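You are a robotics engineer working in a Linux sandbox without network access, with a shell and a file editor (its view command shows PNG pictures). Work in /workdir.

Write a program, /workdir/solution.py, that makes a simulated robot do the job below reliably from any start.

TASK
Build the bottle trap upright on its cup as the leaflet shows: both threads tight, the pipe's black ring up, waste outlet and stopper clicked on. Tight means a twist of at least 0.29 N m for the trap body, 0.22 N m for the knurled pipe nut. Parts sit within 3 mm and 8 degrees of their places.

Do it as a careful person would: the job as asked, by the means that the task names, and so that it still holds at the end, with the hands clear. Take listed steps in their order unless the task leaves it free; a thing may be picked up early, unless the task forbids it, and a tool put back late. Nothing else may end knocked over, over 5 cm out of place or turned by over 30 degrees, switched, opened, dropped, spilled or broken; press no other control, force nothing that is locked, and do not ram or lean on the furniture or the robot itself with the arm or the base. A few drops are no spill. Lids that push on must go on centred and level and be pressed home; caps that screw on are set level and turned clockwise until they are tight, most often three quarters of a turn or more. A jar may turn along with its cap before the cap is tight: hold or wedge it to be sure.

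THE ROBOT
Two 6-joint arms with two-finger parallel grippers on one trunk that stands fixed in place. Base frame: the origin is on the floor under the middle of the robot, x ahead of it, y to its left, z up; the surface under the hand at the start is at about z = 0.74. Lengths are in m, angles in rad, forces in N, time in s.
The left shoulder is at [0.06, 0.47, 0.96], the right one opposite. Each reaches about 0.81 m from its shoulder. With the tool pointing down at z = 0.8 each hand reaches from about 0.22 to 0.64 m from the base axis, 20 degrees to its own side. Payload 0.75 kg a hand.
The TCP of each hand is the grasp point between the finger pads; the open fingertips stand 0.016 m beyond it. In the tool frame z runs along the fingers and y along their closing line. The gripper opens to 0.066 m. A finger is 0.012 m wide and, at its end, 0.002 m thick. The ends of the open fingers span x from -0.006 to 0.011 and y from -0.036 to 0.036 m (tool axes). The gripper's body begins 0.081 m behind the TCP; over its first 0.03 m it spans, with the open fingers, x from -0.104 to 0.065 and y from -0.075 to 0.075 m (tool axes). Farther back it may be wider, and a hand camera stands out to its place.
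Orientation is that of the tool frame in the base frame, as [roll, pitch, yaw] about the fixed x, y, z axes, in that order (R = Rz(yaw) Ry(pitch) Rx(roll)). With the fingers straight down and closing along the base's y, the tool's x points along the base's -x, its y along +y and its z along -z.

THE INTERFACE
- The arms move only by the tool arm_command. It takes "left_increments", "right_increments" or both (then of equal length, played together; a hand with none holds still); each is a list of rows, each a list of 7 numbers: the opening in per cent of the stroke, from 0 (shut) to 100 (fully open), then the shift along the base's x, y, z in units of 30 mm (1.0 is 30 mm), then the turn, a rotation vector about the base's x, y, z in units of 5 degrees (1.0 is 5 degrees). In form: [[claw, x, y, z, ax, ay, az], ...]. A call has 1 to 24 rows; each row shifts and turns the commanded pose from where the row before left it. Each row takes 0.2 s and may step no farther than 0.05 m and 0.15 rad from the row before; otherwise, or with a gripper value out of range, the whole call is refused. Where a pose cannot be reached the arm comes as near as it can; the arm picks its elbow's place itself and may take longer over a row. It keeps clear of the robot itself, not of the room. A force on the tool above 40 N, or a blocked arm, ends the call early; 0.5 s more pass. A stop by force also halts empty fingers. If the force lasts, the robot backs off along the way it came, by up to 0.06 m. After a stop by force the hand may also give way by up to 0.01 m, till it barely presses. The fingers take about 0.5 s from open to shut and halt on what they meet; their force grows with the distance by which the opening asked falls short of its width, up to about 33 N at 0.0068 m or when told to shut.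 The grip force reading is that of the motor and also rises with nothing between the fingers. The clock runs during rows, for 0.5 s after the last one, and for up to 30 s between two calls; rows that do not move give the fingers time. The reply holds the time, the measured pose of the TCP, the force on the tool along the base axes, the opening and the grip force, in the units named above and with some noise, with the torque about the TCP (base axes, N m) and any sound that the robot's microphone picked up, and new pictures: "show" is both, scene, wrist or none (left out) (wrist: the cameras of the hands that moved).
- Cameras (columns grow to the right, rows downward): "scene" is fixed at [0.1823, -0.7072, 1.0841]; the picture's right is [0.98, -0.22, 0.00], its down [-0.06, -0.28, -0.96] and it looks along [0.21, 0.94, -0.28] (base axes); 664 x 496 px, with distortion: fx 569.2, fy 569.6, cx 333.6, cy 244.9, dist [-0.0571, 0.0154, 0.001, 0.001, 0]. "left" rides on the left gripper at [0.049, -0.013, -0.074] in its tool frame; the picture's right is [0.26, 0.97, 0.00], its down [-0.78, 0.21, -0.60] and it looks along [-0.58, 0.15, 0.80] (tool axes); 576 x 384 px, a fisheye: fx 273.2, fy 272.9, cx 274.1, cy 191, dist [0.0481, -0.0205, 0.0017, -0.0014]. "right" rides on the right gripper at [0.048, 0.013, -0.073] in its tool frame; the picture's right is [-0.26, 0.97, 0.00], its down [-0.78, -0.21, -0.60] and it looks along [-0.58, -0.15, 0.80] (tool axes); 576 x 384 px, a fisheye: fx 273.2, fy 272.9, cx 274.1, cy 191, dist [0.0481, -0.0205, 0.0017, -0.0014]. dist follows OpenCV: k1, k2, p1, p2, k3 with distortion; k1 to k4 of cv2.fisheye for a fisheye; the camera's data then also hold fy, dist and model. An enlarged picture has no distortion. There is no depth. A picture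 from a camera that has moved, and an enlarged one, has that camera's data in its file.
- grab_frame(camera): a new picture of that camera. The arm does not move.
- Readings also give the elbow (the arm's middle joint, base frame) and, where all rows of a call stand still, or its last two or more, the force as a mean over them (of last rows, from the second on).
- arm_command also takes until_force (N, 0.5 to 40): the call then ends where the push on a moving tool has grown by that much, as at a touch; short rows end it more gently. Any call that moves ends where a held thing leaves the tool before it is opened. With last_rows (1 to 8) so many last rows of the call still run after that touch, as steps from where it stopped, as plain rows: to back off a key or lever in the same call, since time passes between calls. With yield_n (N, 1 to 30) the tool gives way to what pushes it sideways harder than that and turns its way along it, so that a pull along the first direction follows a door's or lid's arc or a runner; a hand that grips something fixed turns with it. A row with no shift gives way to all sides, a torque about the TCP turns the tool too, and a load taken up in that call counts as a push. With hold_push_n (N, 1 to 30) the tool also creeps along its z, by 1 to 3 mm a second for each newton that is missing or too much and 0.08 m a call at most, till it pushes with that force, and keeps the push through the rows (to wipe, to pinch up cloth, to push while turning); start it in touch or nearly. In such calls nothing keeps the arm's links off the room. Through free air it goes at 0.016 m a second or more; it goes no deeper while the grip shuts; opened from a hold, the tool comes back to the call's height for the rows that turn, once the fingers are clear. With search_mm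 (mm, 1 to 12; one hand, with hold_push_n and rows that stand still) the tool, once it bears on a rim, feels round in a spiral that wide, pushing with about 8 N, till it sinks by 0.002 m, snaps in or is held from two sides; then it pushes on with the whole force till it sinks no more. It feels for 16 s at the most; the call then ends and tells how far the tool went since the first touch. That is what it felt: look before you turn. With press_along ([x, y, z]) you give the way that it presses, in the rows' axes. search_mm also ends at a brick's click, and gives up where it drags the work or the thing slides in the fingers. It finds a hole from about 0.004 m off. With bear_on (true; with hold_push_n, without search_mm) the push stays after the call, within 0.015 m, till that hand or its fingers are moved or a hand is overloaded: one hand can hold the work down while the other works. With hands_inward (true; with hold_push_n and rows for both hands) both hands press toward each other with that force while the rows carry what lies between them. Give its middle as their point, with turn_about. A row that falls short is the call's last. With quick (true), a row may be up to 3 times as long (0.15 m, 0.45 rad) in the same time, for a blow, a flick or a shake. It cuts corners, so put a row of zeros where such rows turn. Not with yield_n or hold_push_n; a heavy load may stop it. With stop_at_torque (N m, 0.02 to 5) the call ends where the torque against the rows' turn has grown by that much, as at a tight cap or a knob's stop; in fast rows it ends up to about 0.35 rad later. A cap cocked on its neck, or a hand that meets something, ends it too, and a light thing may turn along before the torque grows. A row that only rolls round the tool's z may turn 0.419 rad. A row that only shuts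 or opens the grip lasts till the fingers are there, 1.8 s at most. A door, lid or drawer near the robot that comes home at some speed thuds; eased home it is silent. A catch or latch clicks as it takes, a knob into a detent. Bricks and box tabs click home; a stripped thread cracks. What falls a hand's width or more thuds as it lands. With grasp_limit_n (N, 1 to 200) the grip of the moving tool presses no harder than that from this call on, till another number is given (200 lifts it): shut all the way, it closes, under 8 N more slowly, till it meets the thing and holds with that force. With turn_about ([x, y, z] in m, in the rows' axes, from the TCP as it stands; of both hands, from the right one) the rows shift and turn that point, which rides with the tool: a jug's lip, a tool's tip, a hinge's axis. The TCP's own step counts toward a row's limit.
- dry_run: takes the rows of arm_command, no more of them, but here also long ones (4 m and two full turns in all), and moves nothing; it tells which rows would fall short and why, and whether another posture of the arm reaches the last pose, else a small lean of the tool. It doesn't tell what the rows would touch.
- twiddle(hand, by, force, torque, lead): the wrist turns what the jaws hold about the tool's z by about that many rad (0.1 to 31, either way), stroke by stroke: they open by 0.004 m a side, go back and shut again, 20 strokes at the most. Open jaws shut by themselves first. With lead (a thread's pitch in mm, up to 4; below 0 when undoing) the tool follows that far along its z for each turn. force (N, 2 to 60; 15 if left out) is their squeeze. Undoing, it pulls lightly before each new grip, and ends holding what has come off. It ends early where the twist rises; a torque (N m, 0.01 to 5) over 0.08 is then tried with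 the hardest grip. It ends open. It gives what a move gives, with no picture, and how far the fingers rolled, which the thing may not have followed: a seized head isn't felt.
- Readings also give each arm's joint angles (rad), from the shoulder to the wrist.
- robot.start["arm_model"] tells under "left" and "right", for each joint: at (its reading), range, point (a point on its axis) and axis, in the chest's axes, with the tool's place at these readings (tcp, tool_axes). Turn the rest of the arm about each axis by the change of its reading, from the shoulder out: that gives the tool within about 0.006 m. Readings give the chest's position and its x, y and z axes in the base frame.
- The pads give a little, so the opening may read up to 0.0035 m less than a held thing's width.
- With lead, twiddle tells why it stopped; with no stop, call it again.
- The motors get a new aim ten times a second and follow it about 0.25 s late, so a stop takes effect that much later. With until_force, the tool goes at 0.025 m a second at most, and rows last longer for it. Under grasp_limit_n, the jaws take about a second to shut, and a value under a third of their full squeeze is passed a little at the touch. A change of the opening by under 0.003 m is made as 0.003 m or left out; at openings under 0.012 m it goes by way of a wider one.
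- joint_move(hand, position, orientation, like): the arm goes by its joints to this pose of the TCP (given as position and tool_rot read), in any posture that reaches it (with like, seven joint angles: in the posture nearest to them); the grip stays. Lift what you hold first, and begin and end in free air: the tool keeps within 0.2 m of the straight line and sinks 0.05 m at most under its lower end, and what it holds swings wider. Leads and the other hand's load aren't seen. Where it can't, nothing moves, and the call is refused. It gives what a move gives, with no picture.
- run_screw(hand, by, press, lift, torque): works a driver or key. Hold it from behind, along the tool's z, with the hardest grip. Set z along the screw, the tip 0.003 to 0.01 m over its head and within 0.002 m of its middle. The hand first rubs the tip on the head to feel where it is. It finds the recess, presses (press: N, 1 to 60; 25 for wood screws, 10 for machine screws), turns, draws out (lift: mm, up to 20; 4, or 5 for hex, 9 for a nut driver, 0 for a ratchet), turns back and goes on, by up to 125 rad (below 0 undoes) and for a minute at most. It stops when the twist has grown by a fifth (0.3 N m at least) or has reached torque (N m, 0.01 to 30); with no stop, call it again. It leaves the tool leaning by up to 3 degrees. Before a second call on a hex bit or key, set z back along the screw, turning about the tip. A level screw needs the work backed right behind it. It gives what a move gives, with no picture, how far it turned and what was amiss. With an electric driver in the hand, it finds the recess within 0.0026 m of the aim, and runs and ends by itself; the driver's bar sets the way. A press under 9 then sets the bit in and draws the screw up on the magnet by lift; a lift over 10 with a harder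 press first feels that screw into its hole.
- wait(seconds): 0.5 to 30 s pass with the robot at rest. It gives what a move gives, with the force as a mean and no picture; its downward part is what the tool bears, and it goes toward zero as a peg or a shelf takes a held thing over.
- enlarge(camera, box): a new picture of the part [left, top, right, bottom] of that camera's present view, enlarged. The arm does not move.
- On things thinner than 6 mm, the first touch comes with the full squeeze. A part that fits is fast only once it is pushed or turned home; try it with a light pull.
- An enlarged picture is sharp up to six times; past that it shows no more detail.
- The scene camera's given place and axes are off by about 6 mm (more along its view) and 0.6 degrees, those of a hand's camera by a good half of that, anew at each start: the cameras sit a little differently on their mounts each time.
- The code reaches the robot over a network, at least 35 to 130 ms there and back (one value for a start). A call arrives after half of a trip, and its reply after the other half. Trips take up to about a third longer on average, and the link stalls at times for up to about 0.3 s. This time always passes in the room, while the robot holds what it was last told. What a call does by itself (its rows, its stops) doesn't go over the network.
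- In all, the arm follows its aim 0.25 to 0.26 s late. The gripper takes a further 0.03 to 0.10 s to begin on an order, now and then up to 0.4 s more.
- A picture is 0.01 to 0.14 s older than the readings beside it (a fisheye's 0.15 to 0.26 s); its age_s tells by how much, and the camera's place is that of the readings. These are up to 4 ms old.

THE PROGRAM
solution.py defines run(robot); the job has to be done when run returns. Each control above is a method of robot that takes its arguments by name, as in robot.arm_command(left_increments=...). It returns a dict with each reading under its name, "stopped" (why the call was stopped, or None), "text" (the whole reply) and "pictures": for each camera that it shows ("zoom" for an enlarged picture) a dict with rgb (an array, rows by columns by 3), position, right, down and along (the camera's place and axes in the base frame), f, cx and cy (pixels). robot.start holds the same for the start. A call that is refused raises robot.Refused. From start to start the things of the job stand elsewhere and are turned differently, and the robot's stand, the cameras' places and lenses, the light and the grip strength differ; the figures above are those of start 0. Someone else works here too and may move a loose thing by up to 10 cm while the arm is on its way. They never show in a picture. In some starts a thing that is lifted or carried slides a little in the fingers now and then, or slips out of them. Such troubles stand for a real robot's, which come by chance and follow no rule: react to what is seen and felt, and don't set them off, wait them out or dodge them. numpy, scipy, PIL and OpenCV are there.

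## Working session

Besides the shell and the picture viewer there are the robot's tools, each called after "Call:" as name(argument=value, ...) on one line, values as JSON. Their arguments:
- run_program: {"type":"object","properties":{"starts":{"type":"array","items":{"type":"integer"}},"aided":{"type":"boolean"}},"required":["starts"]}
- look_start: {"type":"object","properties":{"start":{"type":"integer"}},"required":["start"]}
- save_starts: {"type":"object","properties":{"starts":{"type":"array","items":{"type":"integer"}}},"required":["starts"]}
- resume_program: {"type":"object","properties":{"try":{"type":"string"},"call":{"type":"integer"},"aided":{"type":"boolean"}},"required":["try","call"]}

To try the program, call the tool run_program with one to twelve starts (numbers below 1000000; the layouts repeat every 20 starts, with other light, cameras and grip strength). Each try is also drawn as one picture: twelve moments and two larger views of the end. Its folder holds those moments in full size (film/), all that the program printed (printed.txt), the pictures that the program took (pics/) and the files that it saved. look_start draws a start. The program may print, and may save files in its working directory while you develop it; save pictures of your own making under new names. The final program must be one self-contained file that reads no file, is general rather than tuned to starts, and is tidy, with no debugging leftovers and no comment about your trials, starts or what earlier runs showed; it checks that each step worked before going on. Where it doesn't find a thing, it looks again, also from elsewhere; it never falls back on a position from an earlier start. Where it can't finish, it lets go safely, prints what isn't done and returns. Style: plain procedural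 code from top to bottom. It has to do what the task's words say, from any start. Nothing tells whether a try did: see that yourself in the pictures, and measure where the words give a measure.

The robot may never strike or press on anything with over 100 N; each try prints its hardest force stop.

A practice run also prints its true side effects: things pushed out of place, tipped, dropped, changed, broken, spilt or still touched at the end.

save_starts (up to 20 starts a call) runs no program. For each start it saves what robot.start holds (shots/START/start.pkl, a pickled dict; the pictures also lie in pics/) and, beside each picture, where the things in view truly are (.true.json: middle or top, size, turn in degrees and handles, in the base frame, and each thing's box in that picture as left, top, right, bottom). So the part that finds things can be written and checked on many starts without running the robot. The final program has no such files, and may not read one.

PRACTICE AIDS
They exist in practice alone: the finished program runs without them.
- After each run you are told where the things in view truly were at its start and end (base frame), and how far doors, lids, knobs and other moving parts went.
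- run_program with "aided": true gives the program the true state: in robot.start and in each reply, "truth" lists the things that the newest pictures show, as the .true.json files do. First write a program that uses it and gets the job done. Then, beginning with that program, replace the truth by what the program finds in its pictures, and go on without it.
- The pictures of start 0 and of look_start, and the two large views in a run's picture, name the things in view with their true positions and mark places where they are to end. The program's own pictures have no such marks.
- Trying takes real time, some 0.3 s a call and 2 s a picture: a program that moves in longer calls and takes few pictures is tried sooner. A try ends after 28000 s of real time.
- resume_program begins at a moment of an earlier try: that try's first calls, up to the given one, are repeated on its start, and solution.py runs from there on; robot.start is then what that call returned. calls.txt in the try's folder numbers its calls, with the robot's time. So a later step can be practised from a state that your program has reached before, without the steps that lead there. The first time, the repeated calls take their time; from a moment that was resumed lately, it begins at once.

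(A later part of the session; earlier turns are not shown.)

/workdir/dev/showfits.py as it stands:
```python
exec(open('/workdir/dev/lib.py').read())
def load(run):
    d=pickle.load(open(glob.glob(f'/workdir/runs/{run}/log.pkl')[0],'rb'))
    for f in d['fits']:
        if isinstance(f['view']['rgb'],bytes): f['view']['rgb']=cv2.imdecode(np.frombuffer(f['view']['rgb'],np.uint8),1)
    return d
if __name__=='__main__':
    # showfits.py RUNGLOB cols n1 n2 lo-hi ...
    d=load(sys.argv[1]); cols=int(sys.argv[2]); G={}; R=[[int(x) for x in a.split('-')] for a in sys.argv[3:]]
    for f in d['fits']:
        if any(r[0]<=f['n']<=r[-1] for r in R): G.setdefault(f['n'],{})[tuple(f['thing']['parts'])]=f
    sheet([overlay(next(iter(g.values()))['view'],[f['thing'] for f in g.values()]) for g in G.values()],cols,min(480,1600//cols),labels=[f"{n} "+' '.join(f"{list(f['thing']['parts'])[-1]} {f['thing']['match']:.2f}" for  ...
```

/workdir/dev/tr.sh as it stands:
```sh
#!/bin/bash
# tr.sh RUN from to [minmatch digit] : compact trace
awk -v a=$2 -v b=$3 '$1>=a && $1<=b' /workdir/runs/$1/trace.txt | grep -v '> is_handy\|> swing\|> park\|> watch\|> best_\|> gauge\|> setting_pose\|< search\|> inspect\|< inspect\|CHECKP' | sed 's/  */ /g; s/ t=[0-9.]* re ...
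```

```bash
cd /workdir && W=150 dev/tr.sh 041_start64 255 335 0.4; ls runs/041_start64 | head -40
```

```text
 255 fit pipe base [322.8 78.9 808 ] moved [-0.2 0.6 0.3] axis [-0.1 -0.1] m 0.82 [pipe [322 78 809] yaw -71.0 tilt 0]
 255 fit cup+body base [322.8 79.6 738.9] moved [-0.4 1 0.2] axis [-0 -0.2] m 0.81 sp 80/79.0 [cup [322 78 740] yaw 89.0 tilt 0]
 255 < gauge ([-0.1 -0.4 69 ], {pipe})
 256 fit cup+pipe base [324.8 72.9 739.1] moved [1.6 -5.6 0.3] axis [-0.2 -0.1] m 0.82 sp 78/79.0 [cup [322 78 740] yaw 89.0 tilt 0]
 256 < seated True
 256 < add True
 256 > add(washer)
 256 > take(washer)
 256 > approach(washer, {}, [-0 0 -1000])
 257 left -> [383.1 455.9 879.6] rows 17 err [0.5 -1.7 -1.1] q [2 4 122 -1 54 -1] F [-3.7, 1.1, -0.4]
 258 fit washer base [379.8 437.4 754.5] moved [1.3 -1.8 2.2] axis [0.2 -0.5] m 0.86 [washer [378 441 753] yaw -90.0 tilt 0]
 260 left -> [383.5 455.9 813.1] rows 5 err [-0.5 0.2 0.1] q [2 13 126 -1 42 -1] F [1.3, 0.5, 1.6]
 261 fit washer base [379.5 438.1 754.9] moved [-0.3 0.8 0.5] axis [-0.1 -0.1] m 0.86 [washer [378 441 753] yaw -90.0 tilt 0]
 262 left -> [384.5 456.4 773.2] rows 7 err [0.6 -0.1 -0.1] q [2 20 126 -1 34 -0] F [1.2, -0.4, 1.3]
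 262 < approach True
 263 grip 0.0 left tcp=[384.9 456.2 773 ] lag=[1 12 5 2 -1 -3] F=[0.8, -0.3, -0.2] M=[-0.01, -0.03, -0.01] gap=0.0029 grip=29.6
 264 fit washer base [381.8 438.4 754.5] moved [2.2 0.3 -0.3] axis [-0.4 -0.7] m 0.86 [washer [380 441 753] yaw -85.0 tilt 0]
 265 left -> [381.2 455.2 796.3] rows 4 err [-1.6 -0.7 -2 ] q [3 16 127 -1 38 -0] F [2.7, -0.1, -2.7]
 266 fit washer base [377.8 437.4 777.7] moved [-0 0 -0.1] axis [0.2 -0.9] m 0.84 [washer [376 440 776] yaw -85.0 tilt 0]
 266 > find_trap(right, 0.1690)
 267 right -> [244.8 -90.1 933.5] rows 4 err [-1 -1.1 0.4] q [65 1 120 -2 26 -1] F [0.2, 1.1, -3.0]
 268 fit cup+pipe base [324 73.4 739 ] moved [-0.6 0.6 -0.1] axis [-0.1 0 ] m 0.82 [cup [322 78 740] yaw 89.0 tilt 0]
 268 > set_on(washer)
 269 STOP stopped in row 16 (left hand): the held thing left the tool; the commanded pose is now the measured one
 269 TEXT ['heard: thud', 'stopped in row 16 (left hand): the held thing left the tool; the commanded pose is now the measured one']
 269 EXC RuntimeError('the left arm was stopped: stopped in row 16 (left hand): the held thing left the tool; the commanded pose is now the measured o
 269 EXC RuntimeError('the left arm was stopped: stopped in row 16 (left hand): the held thing left the tool; the commanded pose is now the measured o
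 269 > recover()
 270 grip 0.016 left tcp=[374 376 946.5] lag=[1 13 3 1 3 -5] F=[0.4, 0.7, -2.5] M=[-0.06, -0.11, 0.02] gap=0.016 grip=0.1
 270 > withdraw(left)
 271 left -> [375.4 375.5 1001.7] rows 5 err [0.8 -0.5 5.2] q [17 -5 107 -1 78 -0] F [0.1, -0.4, -2.1]
 272 grip 0.066 right tcp=[245 -89.9 934.4] lag=[-0 14 13 -1 -3 -1] F=[0.4, -0.2, 1.0] M=[-0.06, 0.06, -0.03] gap=0.0659 grip=0.0
 272 > withdraw(right)
 273 right -> [231.4 -115.8 969.6] rows 5 err [-2.1 -2.3 -7.3] q [65 -7 122 -1 33 -2] F [1.3, 4.3, -1.0]
 273 > find_again(left, {washer})
 274 left -> [297.1 386 1024.1] rows 6 err [1.8 0.8 4.1] q [20 -25 122 -1 76 -1] F [2.9, -1.3, -0.2]
 275 > search(left, {}, washer, {}, [366.3 359.6])
 276 fit washer base [353.5 410.7 745 ] moved [1.1 1.1 2 ] axis [-0.7 0.3] m 0.88 [washer [351 415 745] yaw 89.0 tilt 0]
 276 fit washer base [354.4 409.6 739.4] moved [2.2 0.7 -7.7] axis [2.3 8.6] m 0.64 [washer [351 415 745] yaw 89.0 tilt 0]
 276 fit washer base [353.7 410.5 744.8] moved [0.8 1.3 -2.3] axis [-1.8 1.9] m 0.87 [washer [351 415 745] yaw 89.0 tilt 0]
 276 fit washer base [353.5 410.7 744.8] moved [1 0.6 -2.3] axis [-0.8 -0.1] m 0.88 [washer [351 415 745] yaw 89.0 tilt 0]
 276 fit washer base [358.8 411 734.8] moved [7.3 1.7 -16.1] axis T20/178 m 0.62 [washer [351 415 745] yaw 89.0 tilt 0]
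 276 fit washer base [354.3 410.3 744.8] moved [3.2 1.7 -6.2] axis [-16.4 4.4] m 0.65 [washer [351 415 745] yaw 89.0 tilt 0]
 276 fit washer base [354.5 411.4 744.5] moved [3.4 0.8 -6.5] axis T20/-153 m 0.64 [washer [351 415 745] yaw 89.0 tilt 0]
 276 fit washer base [356.4 411.4 731.2] moved [6.7 2 -15.9] axis [4.6 0.1] m 0.63 [washer [351 415 745] yaw 89.0 tilt 0]
 276 fit washer base [347.2 407.9 766.6] moved [-2.8 -1.1 12.1] axis T46/162 m 0.58 [washer [351 415 745] yaw 89.0 tilt 0]
 276 fit washer base [345.6 409.1 765.7] moved [-4.8 -1.7 14.8] axis T21/-70 m 0.54 [washer [351 415 745] yaw 89.0 tilt 0]
 276 fit washer base [355.5 411.3 743.3] moved [5.7 0.8 -11.3] axis T30/-157 m 0.59 [washer [351 415 745] yaw 89.0 tilt 0]
 276 fit washer base [353.4 409.5 743.8] moved [3.7 1 -7.1] axis T20/67 m 0.53 [washer [351 415 745] yaw 89.0 tilt 0]
 276 fit washer base [353.1 411.9 743.5] moved [3.6 1.4 -7.4] axis T20/-50 m 0.52 [washer [351 415 745] yaw 89.0 tilt 0]
 276 fit washer base [354.4 409.7 739.3] moved [0 0 -0.1] axis [2.4 8.3] m 0.64 [washer [351 415 745] yaw 89.0 tilt 0]
 276 fit washer base [353.5 410.6 744.9] moved [-0.1 0.1 0.2] axis [-1.1 1.1] m 0.88 [washer [351 415 745] yaw 89.0 tilt 0]
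 276 fit washer base [353.5 410.7 744.9] moved [-0.1 -0 0.1] axis [-0.7 0.4] m 0.88 [washer [351 415 745] yaw 89.0 tilt 0]
 276 fit washer base [353.5 410.7 745 ] moved [0 -0 -0] axis [-0.7 0.4] m 0.88 [washer [351 415 745] yaw 89.0 tilt 0]
 276 > add(washer)
 276 > take(washer)
 276 > approach(washer, {}, [-0 0 -1000])
 277 left -> [356.3 427.1 875.1] rows 10 err [-3 -1.5 1.6] q [8 0 128 -1 52 0] F [-3.4, 0.0, 0.4]
 278 fit washer base [353.1 411.8 745.5] moved [-0.4 1.1 0.5] axis [-0.7 0 ] m 0.85 [washer [351 415 745] yaw 89.0 tilt 0]
 280 left -> [357 429.7 801 ] rows 5 err [-1.8 0 -3 ] q [8 12 131 -2 38 0] F [0.9, -0.1, 1.6]
 281 fit washer base [352.5 412.6 746.4] moved [-0.5 0.8 0.9] axis [1.8 -1.4] m 0.74 [washer [351 415 745] yaw 89.0 tilt 0]
 282 left -> [358.2 431.2 769.5] rows 7 err [-0.1 0.7 4.6] q [7 18 132 -2 31 0] F [-10.2, 0.5, 34.5]
 283 STOP stopped in row 3 (left hand): the force on the tool passed its limit at 49 N (the readings are from after the stop); the commanded pose is n
 283 TEXT ['stopped in row 3 (left hand): the force on the tool passed its limit at 49 N (the readings are from after the stop); the commanded pose is
 283 EXC RuntimeError('the left arm was stopped: stopped in row 3 (left hand): the force on the tool passed its limit at 49 N (the readings are from a
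 283 EXC RuntimeError('the left arm was stopped: stopped in row 3 (left hand): the force on the tool passed its limit at 49 N (the readings are from a
 283 EXC RuntimeError('the left arm was stopped: stopped in row 3 (left hand): the force on the tool passed its limit at 49 N (the readings are from a
 283 > recover()
 284 grip 0.066 left tcp=[360.4 430.8 770 ] lag=[5 -2 1 -9 3 7] F=[-0.7, -0.1, 1.1] M=[0.0, 0.11, 0.01] gap=0.0657 grip=0.0
 284 > withdraw(left)
 285 left -> [361.5 431.6 816 ] rows 5 err [1.6 0.7 -4 ] q [7 10 131 -1 40 -1] F [-0.4, -0.4, -4.0]
 286 grip 0.066 right tcp=[229.7 -116.6 969 ] lag=[-2 17 19 19 -7 -26] F=[-0.9, -0.3, 0.5] M=[0.08, -0.05, 0.02] gap=0.0659 grip=0.1
 286 > withdraw(right)
 287 right -> [219.3 -141.6 1005.4] rows 5 err [0.2 -1.7 -6.5] q [64 -15 122 0 41 -4] F [0.8, 1.6, -2.2]
 287 > add(washer)
 287 > take(washer)
 287 > approach(washer, {}, [-0 0 -1000])
 288 left -> [359.7 431.4 874.7] rows 4 err [1.3 0.9 -0.2] q [7 1 127 -1 52 -1] F [-0.2, -0.1, -2.7]
 289 fit washer base [352.9 411.7 745.5] moved [0.3 -0.8 -0.9] axis [-0.6 -0 ] m 0.85 [washer [351 415 745] yaw 89.0 tilt 0]
 290 left -> [362.3 429.6 804.7] rows 5 err [3.5 -0.1 0.7] q [8 12 131 -2 38 -1] F [0.2, 0.9, 2.0]
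 291 fit washer base [352.7 412.4 746.1] moved [-0.2 0.6 0.6] axis [-0.4 0.4] m 0.81 [washer [351 415 745] yaw 89.0 tilt 0]
 292 left -> [359.7 431.3 769.8] rows 8 err [1.1 1 5.2] q [7 18 132 -1 30 -1] F [-6.5, 0.4, 26.8]
 293 left -> [359.6 431.1 769.6] rows 3 err [1 0.8 5 ] q [7 18 132 -2 30 -0] F [-13.0, 2.7, 35.2]
 294 left -> [359.9 431.1 769.7] rows 2 err [1.4 0.8 5.1] q [7 18 132 -1 30 -1] F [-12.5, 3.4, 34.7]
 294 EXC RuntimeError('the left hand is blocked') 
 294 EXC RuntimeError('the left hand is blocked') 
 294 EXC RuntimeError('the left hand is blocked') 
 294 > recover()
 295 grip 0.066 left tcp=[360.7 430.2 769.7] lag=[-2 -1 -4 -0 0 -7] F=[1.4, -0.8, 0.7] M=[0.01, 0.15, 0.02] gap=0.0659 grip=0.1
 295 > withdraw(left)
 296 left -> [357.9 429.4 816.4] rows 5 err [-2 -0.9 -3.3] q [8 9 131 -1 40 -1] F [0.4, 0.0, -3.3]
 297 grip 0.066 right tcp=[219.8 -141.4 1008.4] lag=[-6 18 24 9 -5 -13] F=[1.1, -0.8, 0.1] M=[0.07, 0.07, 0.0] gap=0.0659 grip=0.1
 297 > add(washer)
 297 > take(washer)
 297 > approach(washer, {}, [-0 0 -1000])
 298 left -> [357.6 429.9 872.5] rows 4 err [-0.9 -0.4 -2.1] q [8 1 128 -1 52 -0] F [0.2, -1.1, -4.1]
 299 fit washer base [353.4 412.1 745.7] moved [0.7 -0.3 -0.4] axis [-0.6 -0.4] m 0.85 [washer [351 415 745] yaw 89.0 tilt 0]
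 300 left -> [359.5 429.8 803.1] rows 5 err [0.3 -0.3 -1.1] q [8 12 131 -1 37 -0] F [0.5, -0.6, 2.0]
 301 fit washer base [353 412.5 746.3] moved [-0.3 0.4 0.6] axis [-0.3 0.1] m 0.78 [washer [351 415 745] yaw 89.0 tilt 0]
 302 left -> [359.8 430.4 769.8] rows 7 err [1.1 -0.1 5 ] q [7 18 132 -1 31 -1] F [-7.3, -0.1, 29.8]
 303 left -> [359.9 430.3 769.4] rows 2 err [1.1 -0.1 4.6] q [8 18 132 -2 31 -0] F [-12.1, 1.7, 36.9]
 304 left -> [359.9 430.4 769.5] rows 2 err [1.3 -0.1 4.7] q [8 18 132 -2 31 0] F [-13.7, 1.7, 35.8]
 304 EXC RuntimeError('the left hand is blocked') 
 304 EXC RuntimeError('the left hand is blocked') 
 304 EXC RuntimeError('the left hand is blocked') 
 304 > recover()
 305 grip 0.066 left tcp=[360.9 428 769.4] lag=[4 -6 2 -2 -1 -1] F=[0.2, 0.5, 1.2] M=[0.01, 0.04, -0.03] gap=0.0659 grip=0.0
 305 > withdraw(left)
 306 left -> [360.8 427.5 818 ] rows 5 err [0.5 -0.6 -1.4] q [8 9 131 -1 40 -0] F [-0.8, 0.4, -3.1]
 307 grip 0.066 right tcp=[219.7 -141.1 1008.4] lag=[-6 18 24 11 -5 -15] F=[-0.7, 0.1, -0.4] M=[0.04, -0.02, -0.02] gap=0.0659 grip=0.1
 307 > add(washer)
 307 > take(washer)
 307 > approach(washer, {}, [-0 0 -1000])
 309 left -> [355.1 429.9 870.4] rows 4 err [-3.6 -0.6 -4.4] q [8 1 128 -1 52 -0] F [0.5, -0.9, -3.6]
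 310 fit washer base [355 415.8 745.5] moved [2 3.3 -0.8] axis [-0.7 -0.2] m 0.86 [washer [353 419 745] yaw 88.0 tilt 0]
 311 left -> [357.7 434.6 797.8] rows 5 err [-2.8 0.8 -6.2] q [7 13 131 -1 37 -0] F [1.3, -0.1, 1.9]
 312 fit washer base [354.5 416.6 745.8] moved [-0.4 0.8 0.3] axis [-0.6 -0.2] m 0.78 [washer [353 419 745] yaw 88.0 tilt 0]
 313 STOP stopped in row 8 (left hand): the force on the tool passed its limit at 50 N (the readings are from after the stop); the commanded pose is n
 313 TEXT ['stopped in row 8 (left hand): the force on the tool passed its limit at 50 N (the readings are from after the stop); the commanded pose is
 313 EXC RuntimeError('the left arm was stopped: stopped in row 8 (left hand): the force on the tool passed its limit at 50 N (the readings are from a
 313 EXC RuntimeError('the left arm was stopped: stopped in row 8 (left hand): the force on the tool passed its limit at 50 N (the readings are from a
 313 EXC RuntimeError('the left arm was stopped: stopped in row 8 (left hand): the force on the tool passed its limit at 50 N (the readings are from a
 313 > recover()
 314 grip 0.066 left tcp=[361.7 434.5 772.4] lag=[-2 2 7 -4 6 5] F=[1.9, 0.5, -2.4] M=[0.02, 0.11, -0.04] gap=0.0659 grip=0.0
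 314 > withdraw(left)
 315 left -> [367.3 433.3 830.8] rows 5 err [5.4 -1.2 8.5] q [7 8 129 -2 43 0] F [1.2, 0.2, -3.0]
 316 grip 0.066 right tcp=[219.5 -140.9 1008.2] lag=[-6 19 24 11 -5 -15] F=[-0.1, -0.7, -0.5] M=[0.05, -0.01, -0.04] gap=0.0659 grip=0.1
 316 > add(washer)
 316 > take(washer)
 316 > approach(washer, {}, [-0 0 -1000])
 317 left -> [359.1 433.7 875.8] rows 4 err [-0.9 -0.9 1.5] q [7 1 127 -1 52 -0] F [0.3, -0.1, -3.2]
 318 fit washer base [355.2 415.8 745.7] moved [0.7 -0.8 -0.1] axis [-0.8 0.7] m 0.85 [washer [353 419 745] yaw 88.0 tilt 0]
 319 left -> [362.7 433.8 805.8] rows 5 err [1.9 -0 1.6] q [7 11 131 -1 38 -0] F [0.3, -0.2, 1.3]
 320 fit washer base [354.8 416.2 746 ] moved [-0.4 0.4 0.3] axis [-0.5 0.1] m 0.81 [washer [353 419 745] yaw 88.0 tilt 0]
 321 left -> [360.5 435.4 769.7] rows 8 err [0.3 1.1 5.2] q [7 18 132 -1 31 -0] F [-7.7, 0.7, 27.1]
 322 STOP stopped in row 3 (left hand): the force on the tool passed its limit at 41 N (the readings are from after the stop); the commanded pose is n
 322 TEXT ['stopped in row 3 (left hand): the force on the tool passed its limit at 41 N (the readings are from after the stop); the commanded pose is
 322 EXC RuntimeError('the left arm was stopped: stopped in row 3 (left hand): the force on the tool passed its limit at 41 N (the readings are from a
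 322 EXC RuntimeError('the left arm was stopped: stopped in row 3 (left hand): the force on the tool passed its limit at 41 N (the readings are from a
 322 EXC RuntimeError('the left arm was stopped: stopped in row 3 (left hand): the force on the tool passed its limit at 41 N (the readings are from a
 322 > recover()
 323 grip 0.066 left tcp=[361.4 433.9 768.3] lag=[-2 -7 1 2 1 -2] F=[-0.8, 0.0, 2.8] M=[0.02, 0.12, -0.06] gap=0.0659 grip=0.1
 323 > withdraw(left)
 324 left -> [360.4 433.9 813.3] rows 5 err [-0.5 -0.3 -5 ] q [7 10 131 -1 39 -1] F [0.7, 1.0, -3.4]
 325 grip 0.066 right tcp=[219.4 -140.8 1008.3] lag=[-6 18 23 11 -4 -15] F=[0.2, -1.1, 0.0] M=[0.02, 0.02, 0.02] gap=0.0659 grip=0.1
 325 > add(washer)
 325 > take(washer)
 325 > approach(washer, {}, [-0 0 -1000])
 326 left -> [360.4 431.8 872.9] rows 5 err [0.1 -2.5 -1.6] q [7 1 127 -1 52 -1] F [0.2, -0.2, -3.6]
 327 fit washer base [355.1 415.6 745.7] moved [0.4 -0.7 -0.3] axis [-0.6 -0.3] m 0.85 [washer [353 419 745] yaw 88.0 tilt 0]
 328 left -> [361.3 433.7 799.1] rows 5 err [0.6 0.2 -5.1] q [7 13 131 -2 37 -0] F [0.9, -0.6, 2.8]
 329 fit washer base [354.7 416.4 746.2] moved [-0.4 0.8 0.6] axis [1.1 -1.5] m 0.74 [washer [353 419 745] yaw 88.0 tilt 0]
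 330 left -> [361.9 434.2 769.7] rows 7 err [1.6 -0.1 5 ] q [7 18 132 -1 31 -0] F [-7.2, 1.0, 32.8]
 331 left -> [362.1 434.2 769.8] rows 2 err [1.8 -0.1 5.1] q [7 18 132 -1 31 0] F [-10.3, 0.9, 33.7]
 332 left -> [362.1 434.2 769.7] rows 3 err [1.9 -0.2 5 ] q [7 18 132 -1 31 0] F [-10.4, 2.1, 33.2]
 332 EXC RuntimeError('the left hand is blocked') 
 332 EXC RuntimeError('the left hand is blocked') 
 332 EXC RuntimeError('the left hand is blocked') 
 332 > recover()
 333 grip 0.066 left tcp=[363.4 433.4 770.1] lag=[3 -2 1 -6 -4 5] F=[-1.4, -0.6, 0.9] M=[-0.05, -0.1, 0.02] gap=0.0657 grip=0.0
 333 > withdraw(left)
 334 left -> [361.5 432.9 819.1] rows 5 err [-1.2 -0.5 -0.9] q [7 9 131 -1 40 1] F [-1.0, -0.2, -2.9]
 335 grip 0.066 right tcp=[219.3 -140.8 1008.4] lag=[-6 18 24 11 -5 -15] F=[-0.8, 0.0, -0.6] M=[-0.02, -0.03, -0.01] gap=0.0659 grip=0.1
 335 > add(washer)
 335 > take(washer)
 335 > approach(washer, {}, [-0 0 -1000])
calls.txt
ck_0004_survey_.pkl
ck_0039_shift_trap_.pkl
ck_0059_add_seal.pkl
ck_0087_add_body.pkl
ck_0114_screw_body.pkl
ck_0205_shift_trap_.pkl
ck_0226_add_pipe.pkl
ck_0256_add_washer.pkl
ck_0276_add_washer.pkl
ck_0287_add_washer.pkl
ck_0297_add_washer.pkl
ck_0307_add_washer.pkl
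ck_0316_add_washer.pkl
ck_0325_add_washer.pkl
ck_0335_add_washer.pkl
film
film.png
log.pkl
pics
printed.txt
solution.py
trace.txt
```

```bash
cd /workdir && python3 dev/showfits.py 041_start64 3 258-258 278-278 281-281 && ls view
```

```text
a.png
b.png
body.png
cup.png
nut.png
outlet.png
pipe.png
scenes0.png
scenes1.png
scenes2.png
scenes3.png
seal.png
sieve.png
stopper.png
washer.png
```

View /workdir/view/a.png

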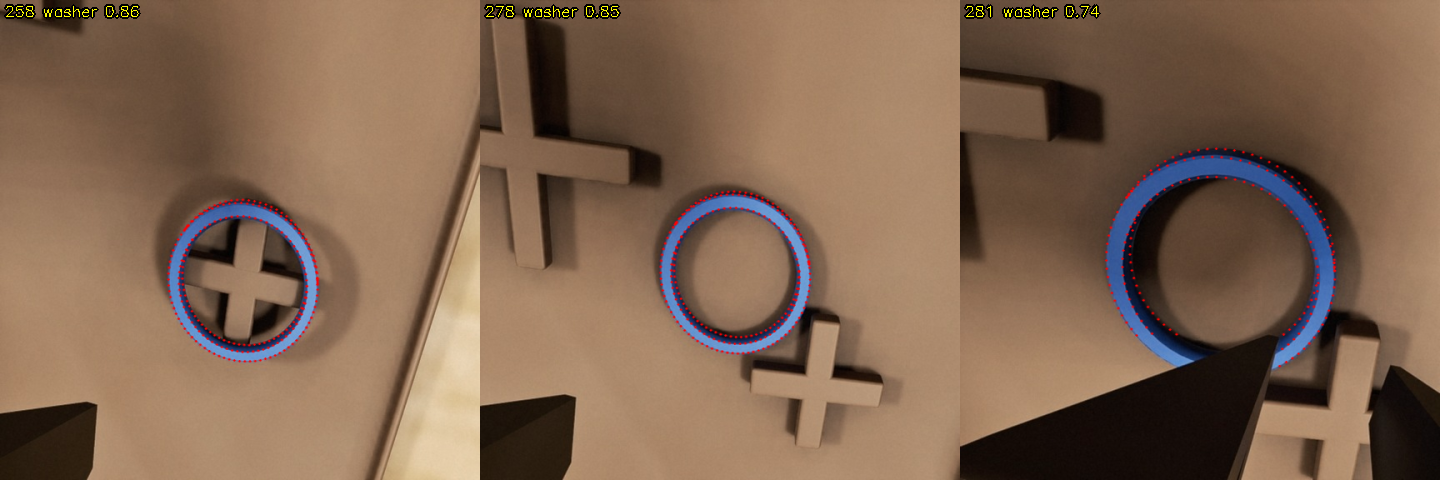

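```bash
cd /workdir && W=160 dev/tr.sh 041_start68 84 125 0.4
```

```text
 84 fit seal base [322.8 73.3 784.9] moved [0 0.8 0.7] axis [-0.3 0.1] m 0.88 [seal [324 71 785] yaw -130.0 tilt 0]
 84 fit cup base [322.3 73.1 740 ] moved [-0.4 0.6 0.4] axis [-0.1 -0 ] m 0.83 [cup [323 71 740] yaw -107.0 tilt 0]
 85 fit seal base [322.9 71.8 784.8] moved [-0.3 -1 0.2] axis [-0.2 -0.1] m 0.92 [seal [324 71 785] yaw -130.0 tilt 0]
 85 fit cup base [322.8 72.8 739.5] moved [0 0.3 -0.1] axis [-0.1 0.1] m 0.82 [cup [323 71 740] yaw -107.0 tilt 0]
 85 < gauge ([0.7 -0.1 44.8], {seal})
 86 fit cup+seal base [322.5 72.8 739.8] moved [-0.2 0.3 0.2] axis [-0.1 -0.2] m 0.73 [cup [323 71 740] yaw -107.0 tilt 0]
 86 < seated True
 86 < add True
 86 > add(body)
 86 > take(body)
 86 < is_handy True
 86 > approach(body, {}, [-0 0 -1000])
 87 left -> [474 420.5 933.2] rows 18 err [-0.6 1.8 -3.4] q [6 15 95 3 71 -3] F [-4.9, 0.1, -1.7]
 88 fit body base [474.9 417.6 744.5] moved [0.3 -1.1 -0.6] axis [-0.1 -0 ] m 0.72 sp -94/-95.0 [body [475.2 416.4 745 ] yaw -95.0 tilt 0]
 89 left -> [476.1 418.1 866.6] rows 5 err [1.2 0.5 0.6] q [6 21 100 4 59 -4] F [1.0, -0.9, 1.8]
 90 fit body base [475.1 417.7 744.4] moved [0.2 0.2 -0.1] axis [-0.1 0 ] m 0.74 sp -94/-95.0 [body [475.2 416.4 745 ] yaw -95.0 tilt 0]
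 91 left -> [474.2 417.7 826 ] rows 8 err [-0.7 -0 0 ] q [6 25 102 4 53 -4] F [0.8, -0.4, 2.6]
 91 < approach True
 92 grip 0.0 left tcp=[474 417.7 825.9] lag=[-1 15 9 3 0 -2] F=[1.3, -0.6, -0.5] M=[0.05, 0.07, -0.02] gap=0.0388 grip=33.0
 93 fit body base [474.8 417.7 744.3] moved [-0.2 -0.1 -0.1] axis [-0.1 0 ] m 0.72 sp -94/-95.0 [body [475.2 416.4 745 ] yaw -95.0 tilt 0]
 94 left -> [473.8 417.6 848.4] rows 4 err [-0.1 -0.1 -2.7] q [6 22 101 4 57 -4] F [0.5, 0.1, -3.7]
 95 fit body base [474.6 417.7 766.7] moved [0.1 0 -0 ] axis [-0 -0] m 0.75 sp -96/-94.0 [body [474.9 416.5 768 ] yaw -94.0 tilt 0]
 95 > find_trap(right, 0.0600)
 96 fit cup+seal base [322.7 72.5 739.2] moved [0.1 -0.2 -0.7] axis [0.1 0.2] m 0.76 [cup [323 71 740] yaw -107.0 tilt 0]
 96 > set_on(body)
 97 left -> [361.4 165 849.7] rows 15 err [-1 0.5 -1.3] q [44 24 98 4 58 -3] F [-2.9, 3.5, -0.4]
 98 left -> [321.9 73.6 901.5] rows 13 err [-0.3 0.5 0.6] q [55 28 81 4 72 -4] F [-2.6, 4.0, -0.9]
 99 fit body base [321.1 74.7 815.9] moved [-1.1 1.7 -4.1] axis [1 -1.3] m 0.68 sp -146/-146.0 [body [322.2 71.5 814 ] yaw -146.0 tilt 2]
 99 fit cup+seal base [321.9 72.3 736.8] moved [-0.7 -0.3 -2.6] axis [0.8 -0.3] m 0.75 [cup [323 71 740] yaw -107.0 tilt 0]
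 100 fit body base [321.9 73.5 815.2] moved [1.1 -1.8 -3 ] axis [0.8 -1.5] m 0.73 sp -146/-146.0 [body [322.2 71.5 814 ] yaw -146.0 tilt 2]
 100 fit cup+seal base [323.1 73.1 739.3] moved [0.4 0.5 -0 ] axis [0.1 0.1] m 0.72 [cup [323 71 740] yaw -107.0 tilt 0]
 100 < gauge ([-0.8 1.8 75.5], {body})
 101 left -> [322.4 73.8 892.5] rows 4 err [1.1 0 1.5] q [55 27 84 4 68 -4] F [4.0, -6.3, -0.5]
 102 left -> [321.2 74.6 889.3] rows 2 err [-0.1 0.9 -1.7] q [55 27 84 4 67 -4] F [1.8, -3.2, -1.0]
 103 fit body base [322 73.8 803.6] moved [0.1 0 -0.1] axis [-0.1 -0.1] m 0.70 sp -146/-146.0 [body [322.2 71.5 802 ] yaw -146.0 tilt 1]
 103 fit cup+seal base [322.9 71.8 730.9] moved [0.9 -1.1 -9.5] axis [-0 -0.8] m 0.60 [cup [323 71 740] yaw -107.0 tilt 0]
 104 fit body base [323.4 77.4 817.7] moved [0.8 1.4 6.6] axis [0.5 0.2] m 0.49 sp -146/-146.0 [body [322.2 71.5 802 ] yaw -146.0 tilt 1]
 104 fit cup+seal base [323.3 73.6 739.1] moved [0.1 0.4 -0.3] axis [0.4 0.1] m 0.53 [cup [323 71 740] yaw -107.0 tilt 0]
 104 < gauge ([-1.4 3.8 77.5], {body})
 105 left -> [325.3 68.6 882.7] rows 4 err [2.6 -2.3 5.9] q [55 29 83 4 66 -4] F [-3.7, 5.3, 7.6]
 106 left -> [325.3 68.9 882.4] rows 3 err [2.5 -2 5.6] q [55 28 84 4 66 -4] F [-1.5, 1.5, 10.7]
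 107 left -> [324.6 68.8 882.1] rows 3 err [1.9 -2.1 5.3] q [55 28 84 4 66 -4] F [1.3, -0.1, 17.2]
 107 EXC RuntimeError('the left hand is blocked') 
 107 EXC RuntimeError('the left hand is blocked') 
 107 > recover()
 108 left -> [325.8 67.6 903.1] rows 5 err [0.2 -0.1 1 ] q [55 28 81 4 70 -3] F [0.9, -0.1, -4.2]
 109 grip 0.066 right tcp=[246.3 -85.8 851.4] lag=[2 16 4 -11 2 8] F=[-0.5, 0.2, -1.5] M=[0.11, -0.09, 0.05] gap=0.066 grip=0.1
 109 > withdraw(right)
 110 right -> [233.2 -111.2 892.7] rows 5 err [-1.5 -1.5 -1 ] q [65 1 130 -1 16 -2] F [1.6, 4.3, -1.9]
 110 > add(body)
 110 > find_trap(right, 0.0600)
 111 right -> [243.3 -90 848.3] rows 4 err [-0.9 -0.6 -1.1] q [65 11 127 -1 9 -2] F [-2.4, -3.8, 0.1]
 112 > find_again(right, {cup+seal})
 113 right -> [249.6 -81.9 1019.2] rows 10 err [1.1 -1.5 -0.8] q [65 2 97 -2 60 -1] F [-2.0, -2.9, -1.6]
 114 > search(right, {}, cup, {}, [322.7 72.6])
 119 right -> [208.3 -9.7 1019.8] rows 6 err [-1.7 -0.7 -0.2] q [73 12 84 -2 63 -0] F [-1.6, -5.3, -1.6]
 120 > search(right, {}, cup, {}, [262.7 152.6])
 124 right -> [196.2 -162.7 1021.5] rows 9 err [1.7 0.4 1.5] q [67 -16 117 -2 59 -1] F [1.5, 4.3, 0.2]
 125 > search(right, {}, cup, {}, [262.7 -7.4])
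```

```bash
cd /workdir && grep -n "err \[" runs/041_start72/trace.txt | grep -v "rows" | tail -9; W=160 dev/tr.sh 041_start72 328 340 0.4; grep "choose_site" runs/041_start72/trace.txt
```

```text
145:  98    body [487.8 373.7 745.2] err [ 4.7 -2.6  0.2]
146:  98    washer [382.5 405.8 752.6] err [ 5.5 -3.2 -0.4]
147:  98    seal [320.4 334.8 753.2] err [ 5.4 -2.2  0.2]
148:  98    cup [433.7 135.5 741.2] err [ 3.7 -3.5  1.2]
149:  98    sieve [420.3 -64.  747.2] err [ 4.3 -3.   2.2]
150:  98    outlet [ 447.8 -154.4  746.6] err [ 4.8 -3.4  1.6]
151:  98    stopper [348.  -46.9 728.7] err [ -1.   90.1 -16.3]
152:  98    pipe [505.3 -77.2 745.2] err [ 5.3 -3.2  0.2]
153:  98    nut [648.   -5.8 695.3] err [316.   43.2 -49.7]
 328 left -> [338.5 83.8 928 ] rows 3 err [0.4 0.6 0.4] q [54 26 79 0 77 4] F [-2.7, 2.9, 0.3]
 329 fit washer base [322.1 76.2 910 ] moved [0 -0 0.1] axis [-0.6 -0.1] m 0.81 [washer [317 78 909] yaw -144.0 tilt 0]
 329 fit cup+pipe base [321.4 76.2 740.7] moved [-0.2 0.6 0.1] axis [-0.1 -0.1] m 0.73 sp 83/83.0 [cup [316 78 740] yaw 129.0 tilt 0]
 330 fit washer base [321.2 75.6 909.7] moved [-0.4 0.3 -0.3] axis [0.4 -0.1] m 0.88 [washer [317 78 909] yaw -144.0 tilt 0]
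 330 fit cup+pipe base [319.9 75.7 740.4] moved [-0.8 0.7 -0.2] axis [0.3 -0.3] m 0.63 sp -4/83.0 [cup [316 78 740] yaw 129.0 tilt 0]
 330 < gauge ([0.7 0.4 169.4], {washer})
 331 grip 0.016 left tcp=[338.3 83.8 927.8] lag=[-3 19 11 3 -0 -2] F=[1.7, -3.3, 0.6] M=[0.1, 0.05, 0.03] gap=0.0156 grip=0.0
 332 left -> [338.2 84.4 979.1] rows 5 err [-0.4 0.6 1.3] q [54 24 72 0 85 3] F [0.8, -1.3, -2.8]
 332 > seated(washer)
 333 left -> [248.7 182.7 939.2] rows 10 err [-0.4 -1.6 3.4] q [56 -15 136 -0 28 5] F [2.2, -2.9, -0.5]
 334 fit washer base [319.7 75.5 866.4] moved [-1.2 -0.4 -1.4] axis [-0 0.3] m 0.94 [washer [316 77 866] yaw -144.0 tilt 0]
 334 fit cup+pipe base [319.9 77.2 740.6] moved [-1 1.3 -1.2] axis [-0.1 -0.3] m 0.82 sp 84/83.0 [cup [316 78 740] yaw 129.0 tilt 0]
 335 fit washer base [319.4 73.6 866.6] moved [-1.2 -1.7 -1.3] axis [-0.2 -0.3] m 0.85 [washer [316 77 866] yaw -144.0 tilt 0]
 335 fit cup+pipe base [319.6 75.5 740.1] moved [-1.3 -0.4 -1.7] axis [0.3 -0.3] m 0.69 [cup [316 78 740] yaw 129.0 tilt 0]
 335 < gauge ([-0.4 -0.6 126.2], {washer})
 336 fit cup+washer base [320.8 75.2 740.6] moved [-0.1 -0.7 -1.2] axis [-0.3 0.3] m 0.78 sp 84/83.0 [cup [316 78 740] yaw 129.0 tilt 0]
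 336 < seated True
 336 < add True
 336 > add(nut)
 336 > take(nut)
 336 < is_handy False
 336 > pinch(nut)
 336 EXC LookupError('the nut lies where no hand can take it') 
 336 EXC LookupError('the nut lies where no hand can take it') 
 336 EXC LookupError('the nut lies where no hand can take it') 
 336 EXC LookupError('the nut lies where no hand can take it') 
 336 > clear_hands()
 338 left -> [300 300.2 1018.3] rows 9 err [-0 0.2 -1.7] q [35 -19 119 0 71 4] F [-2.5, 1.4, -2.1]
 339 right -> [298.6 -240.1 1019.8] rows 11 err [-1.4 -0.1 -0.2] q [43 -12 112 3 69 -2] F [0.1, 0.2, -2.7]
  98   > choose_site(()) t=109.9 real=384
  98   < choose_site [321.7  75.5 740. ]
 277   > choose_site((pipe, nut)) t=450.1 real=844
 277   < choose_site [320.9  77.8 740. ]
```

```bash
cd /workdir && W=170 dev/tr.sh 041_start72 14 98 0.45 | grep -v "rows\|> search" | cut -c1-150 | head -70
```

```text
 16 fit body base [479.9 396.4 740.4] moved [-8.4 2 -4.7] axis [-1.2 0.1] m 0.70 sp -93/-99.0 [body [483.1 376.3 745 ] yaw -99.0 tilt 0]
 17 fit washer base [376.1 415.8 750.8] moved [-4.1 2.7 -3.1] axis [0.2 0.2] m 0.91 [washer [377 409 753] yaw -99.0 tilt 0]
 18 fit seal base [319.5 340.1 751.7] moved [-1.9 1.7 -2.6] axis [0.7 0.3] m 0.84 [seal [315 337 753] yaw -99.0 tilt 0]
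 19 fit cup base [436.8 141.4 739.7] moved [1.8 0.4 -0.3] axis [0.1 0.1] m 0.87 [cup [430 139 740] yaw -83.0 tilt 0]
 22 fit sieve base [398.1 -57.2 741.4] moved [1.1 3.8 -3.6] axis [2.3 -0.9] m 0.85 [sieve [416 -61 745] yaw -99.0 tilt 0]
 23 fit nut base [328.5 -50.1 746.9] moved [-0.5 0.9 1.9] axis [-1.8 -4.2] m 0.53 [nut [332 -49 745] yaw -99.0 tilt 0]
 26 fit outlet base [443.4 -148.7 745.1] moved [-1.6 2.3 0.1] axis [0.1 -0 ] m 0.90 [outlet [443 -151 745] yaw -99.0 tilt 0]
 27 fit pipe base [498.3 -69.5 746.3] moved [1.3 1.5 1.3] axis [-0.3 -0.3] m 0.77 [pipe [500 -74 745] yaw -99.0 tilt 0]
 28 fit stopper base [340.2 -32.7 727.8] moved [9.2 14.3 -17.2] axis [0.1 -0.2] m 0.84 [stopper [349 -137 745] yaw -99.0 tilt 0]
 31 fit sieve base [418.6 -61.7 748.4] moved [6.6 -0.2 1.3] axis [0.1 0 ] m 0.85 [sieve [416 -61 745] yaw -99.0 tilt 0]
 35 fit outlet base [450.2 -159.3 744.3] moved [1.9 -1.7 -1.3] axis [-0.1 0 ] m 0.91 [outlet [443 -151 745] yaw -99.0 tilt 0]
 36 fit pipe base [505.5 -84.5 745.6] moved [-0.9 -2.1 -1.1] axis [0.5 0.3] m 0.70 [pipe [500 -74 745] yaw -99.0 tilt 0]
 37 fit stopper base [350.5 -49.9 727.3] moved [-1.1 -12 -1.6] axis [0.1 0 ] m 0.96 [stopper [349 -137 745] yaw -99.0 tilt 0]
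 52 EXC RuntimeError('the nut is not to be found') 
 52 > recover()
 53 grip 0.066 left tcp=[217.4 278.5 1020.6] lag=[-1 7 8 -1 2 -4] F=[-0.8, -0.6, -0.1] M=[0.02, -0.01, 0.04] gap=0.066 grip=0.1
 54 grip 0.066 right tcp=[309.6 -296 1021 ] lag=[-0 12 5 -1 1 3] F=[1.3, 1.2, 0.0] M=[-0.03, -0.03, 0.06] gap=0.066 grip=0.0
 54 > survey()
 58 fit body base [487.8 379.6 744.5] moved [0.3 -0.4 -0.5] axis [0 -0.2] m 0.78 sp -99/-99.0 [body [483.1 376.3 745 ] yaw -99.0 tilt 0]
 59 fit washer base [379 414.9 753.4] moved [-0.5 0.9 0.4] axis [-0.1 0.9] m 0.88 [washer [377 409 753] yaw -99.0 tilt 0]
 60 fit seal base [322.7 340.5 753.9] moved [-0.8 0.4 0.9] axis [2.6 -0.9] m 0.82 [seal [315 337 753] yaw -99.0 tilt 0]
 65 fit body base [477.1 396.5 740.2] moved [-11.7 2.3 -4.8] axis [-1.2 0.4] m 0.71 sp -93/-99.0 [body [483.1 376.3 745 ] yaw -99.0 tilt 0]
 66 fit washer base [378.1 413.8 751.6] moved [-1.9 1.4 -1.7] axis [0.1 0.2] m 0.92 [washer [377 409 753] yaw -99.0 tilt 0]
 67 fit seal base [319.6 339.9 753.1] moved [-0.7 0.8 -1.1] axis [1 0.2] m 0.86 [seal [315 337 753] yaw -99.0 tilt 0]
 68 fit cup base [438.9 142.8 740.3] moved [1.4 0.8 0.3] axis [0.1 0.3] m 0.87 [cup [430 139 740] yaw -83.0 tilt 0]
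 71 fit sieve base [398.7 -59 739.2] moved [3.2 5 -5.8] axis [2.3 -0.7] m 0.85 [sieve [416 -61 745] yaw -99.0 tilt 0]
 72 fit nut base [329.7 -49.4 745.7] moved [0.2 0.6 0.7] axis [-2 -3.9] m 0.54 [nut [332 -49 745] yaw -99.0 tilt 0]
 75 fit outlet base [443.6 -148.9 745.2] moved [-1.9 1 0.2] axis [0.2 0.1] m 0.88 [outlet [443 -151 745] yaw -99.0 tilt 0]
 79 fit stopper base [343.2 -32 728 ] moved [9.6 14 -17 ] axis [-0.1 -0.3] m 0.83 [stopper [349 -137 745] yaw -99.0 tilt 0]
 82 fit sieve base [421 -60.4 748.5] moved [7.4 0.1 0.4] axis [0 -0.1] m 0.85 [sieve [416 -61 745] yaw -99.0 tilt 0]
 86 fit outlet base [450.4 -159.4 746.2] moved [1.2 -0.6 -0.3] axis [-0 -0.1] m 0.88 [outlet [443 -151 745] yaw -99.0 tilt 0]
 87 fit pipe base [508 -84.1 744.4] moved [0.5 -0.1 -0.6] axis [1 0.2] m 0.74 [pipe [500 -74 745] yaw -99.0 tilt 0]
 88 fit stopper base [352.9 -51.3 728.1] moved [-1.5 -12.2 -1 ] axis [-0.1 -0 ] m 0.98 [stopper [349 -137 745] yaw -99.0 tilt 0]
 91 fit nut base [652.6 -13.5 696.2] moved [51.1 26.4 -48.8] axis [0.1 0.1] m 0.80 [nut [332 -49 745] yaw -99.0 tilt 0]
 97 fit cup base [436.9 141 740.4] moved [-2 -1.8 0.3] axis [0.1 0.3] m 0.86 [cup [430 139 740] yaw -83.0 tilt 0]
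 98 fit cup base [440 130.3 742.7] moved [3.2 -10 2.5] axis [0 -0.3] m 0.70 [cup [430 139 740] yaw -83.0 tilt 0]
 98 < survey True
 98 body [487.8 373.7 745.2] err [4.7 -2.6 0.2]
 98 washer [382.5 405.8 752.6] err [5.5 -3.2 -0.4]
 98 seal [320.4 334.8 753.2] err [5.4 -2.2 0.2]
 98 cup [433.7 135.5 741.2] err [3.7 -3.5 1.2]
 98 sieve [420.3 -64 747.2] err [4.3 -3 2.2]
 98 outlet [447.8 -154.4 746.6] err [4.8 -3.4 1.6]
 98 stopper [348 -46.9 728.7] err [-1 90.1 -16.3]
 98 pipe [505.3 -77.2 745.2] err [5.3 -3.2 0.2]
 98 nut [648 -5.8 695.3] err [316 43.2 -49.7]
 98 offsets left [0.7 -0 -0.1 -0.3 -1.5 -4 ] [-0 -0.6 -0.1]
 98 offsets right [0.6 0.2 -0.3 -3.1 -0.4 1.8] [0 0.6 0.1]
 98 > shift_trap(())
 98 < is_handy True
 98 > choose_site(())
 98 < choose_site [321.7 75.5 740 ]
```

```bash
cd /workdir && python3 dev/showfits.py 041_start72 4 23-23 28-28 37-37 91-91 && grep -n " 2[3-8] .*fit\| 3[0-9] .*fit\| 4[0-9] .*fit" runs/041_start72/trace.txt | cut -c1-130 | sed 's/  */ /g' | head -40
```

```text
35: 23 fit nut base [328.5 -50.1 746.9] moved [-0.5 0.9 1.9] axis [-1.8 -4.2] m 0.53 [nut [332. -49. 745.] yaw -99.0 tilt 0
36: 24 fit nut base [ 466.4 -129. 738. ] moved [ 3.4 6. -7. ] axis [1.4 1.5] m 0.31 [nut [332. -49. 745.] yaw -99.0 tilt 
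37: 25 fit nut base [ 496.2 -184. 742.8] moved [ 5.2 7. -2.2] axis [-2.6 -0.7] m 0.23 [nut [332. -49. 745.] yaw -99.0 til
40: 26 fit outlet base [ 443.4 -148.7 745.1] moved [-1.6 2.3 0.1] axis [ 0.1 -0. ] m 0.90 [outlet [ 443. -151. 745.] yaw 
43: 27 fit pipe base [498.3 -69.5 746.3] moved [1.3 1.5 1.3] axis [-0.3 -0.3] m 0.77 [pipe [500. -74. 745.] yaw -99.0 tilt 0 
46: 28 fit stopper base [340.2 -32.7 727.8] moved [ 9.2 14.3 -17.2] axis [ 0.1 -0.2] m 0.84 [stopper [ 349. -137. 745.] ya
49: 31 fit sieve base [418.6 -61.7 748.4] moved [ 6.6 -0.2 1.3] axis [0.1 0. ] m 0.85 [sieve [416. -61. 745.] yaw -99.0 tilt 0
51: 32 fit nut base [465.9 315.5 749.3] moved [-7.1 0.5 4.3] axis [-1. -1.5] m 0.25 [nut [332. -49. 745.] yaw -99.0 tilt 0
52: 33 fit nut base [ 343.2 -145.3 766.9] moved [ 0.2 7.7 21.9] axis [-5.3 0.5] m 0.38 [nut [332. -49. 745.] yaw -99.0 til
53: 34 fit nut base [469.9 205.6 772. ] moved [-31.1 -39.4 27. ] axis [0.2 1.6] m 0.24 [nut [332. -49. 745.] yaw -99.0 tilt 
55: 35 fit outlet base [ 450.2 -159.3 744.3] moved [ 1.9 -1.7 -1.3] axis [-0.1 0. ] m 0.91 [outlet [ 443. -151. 745.] yaw -9
56: 36 fit pipe base [505.5 -84.5 745.6] moved [-0.9 -2.1 -1.1] axis [0.5 0.3] m 0.70 [pipe [500. -74. 745.] yaw -99.0 tilt 0 @
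57: 37 fit stopper base [350.5 -49.9 727.3] moved [ -1.1 -12. -1.6] axis [0.1 0. ] m 0.96 [stopper [ 349. -137. 745.] yaw -9
60: 40 fit nut base [616.7 -20.5 714.8] moved [ 21.7 14.5 -30.2] axis [-0.5 1.9] m 0.37 [nut [332. -49. 745.] yaw -99.0 til
61: 41 fit nut base [ 488.2 -193.6 763.3] moved [-14.8 5.4 18.3] axis [-0.4 -1.4] m 0.23 [nut [332. -49. 745.] yaw -99.0 
62: 42 fit nut base [ 391.7 -177.4 755.9] moved [ 4.7 9.6 10.9] axis [-1.1 -2. ] m 0.18 [nut [332. -49. 745.] yaw -99.0 til
66: 45 fit nut base [ 341.4 -156.9 766.7] moved [ -7.6 -11.9 21.7] axis [ 0.3 -0.7] m 0.43 [nut [332. -49. 745.] yaw -99.0 
67: 46 fit nut base [ 504.7 -194. 739.8] moved [ 7.7 11. -5.2] axis [-4.1 -2.1] m 0.23 [nut [332. -49. 745.] yaw -99.0 til
68: 47 fit nut base [209. -50.7 761. ] moved [ -2. -11.7 16. ] axis [-0.6 -1.5] m 0.33 [nut [332. -49. 745.] yaw -99.0 til
```

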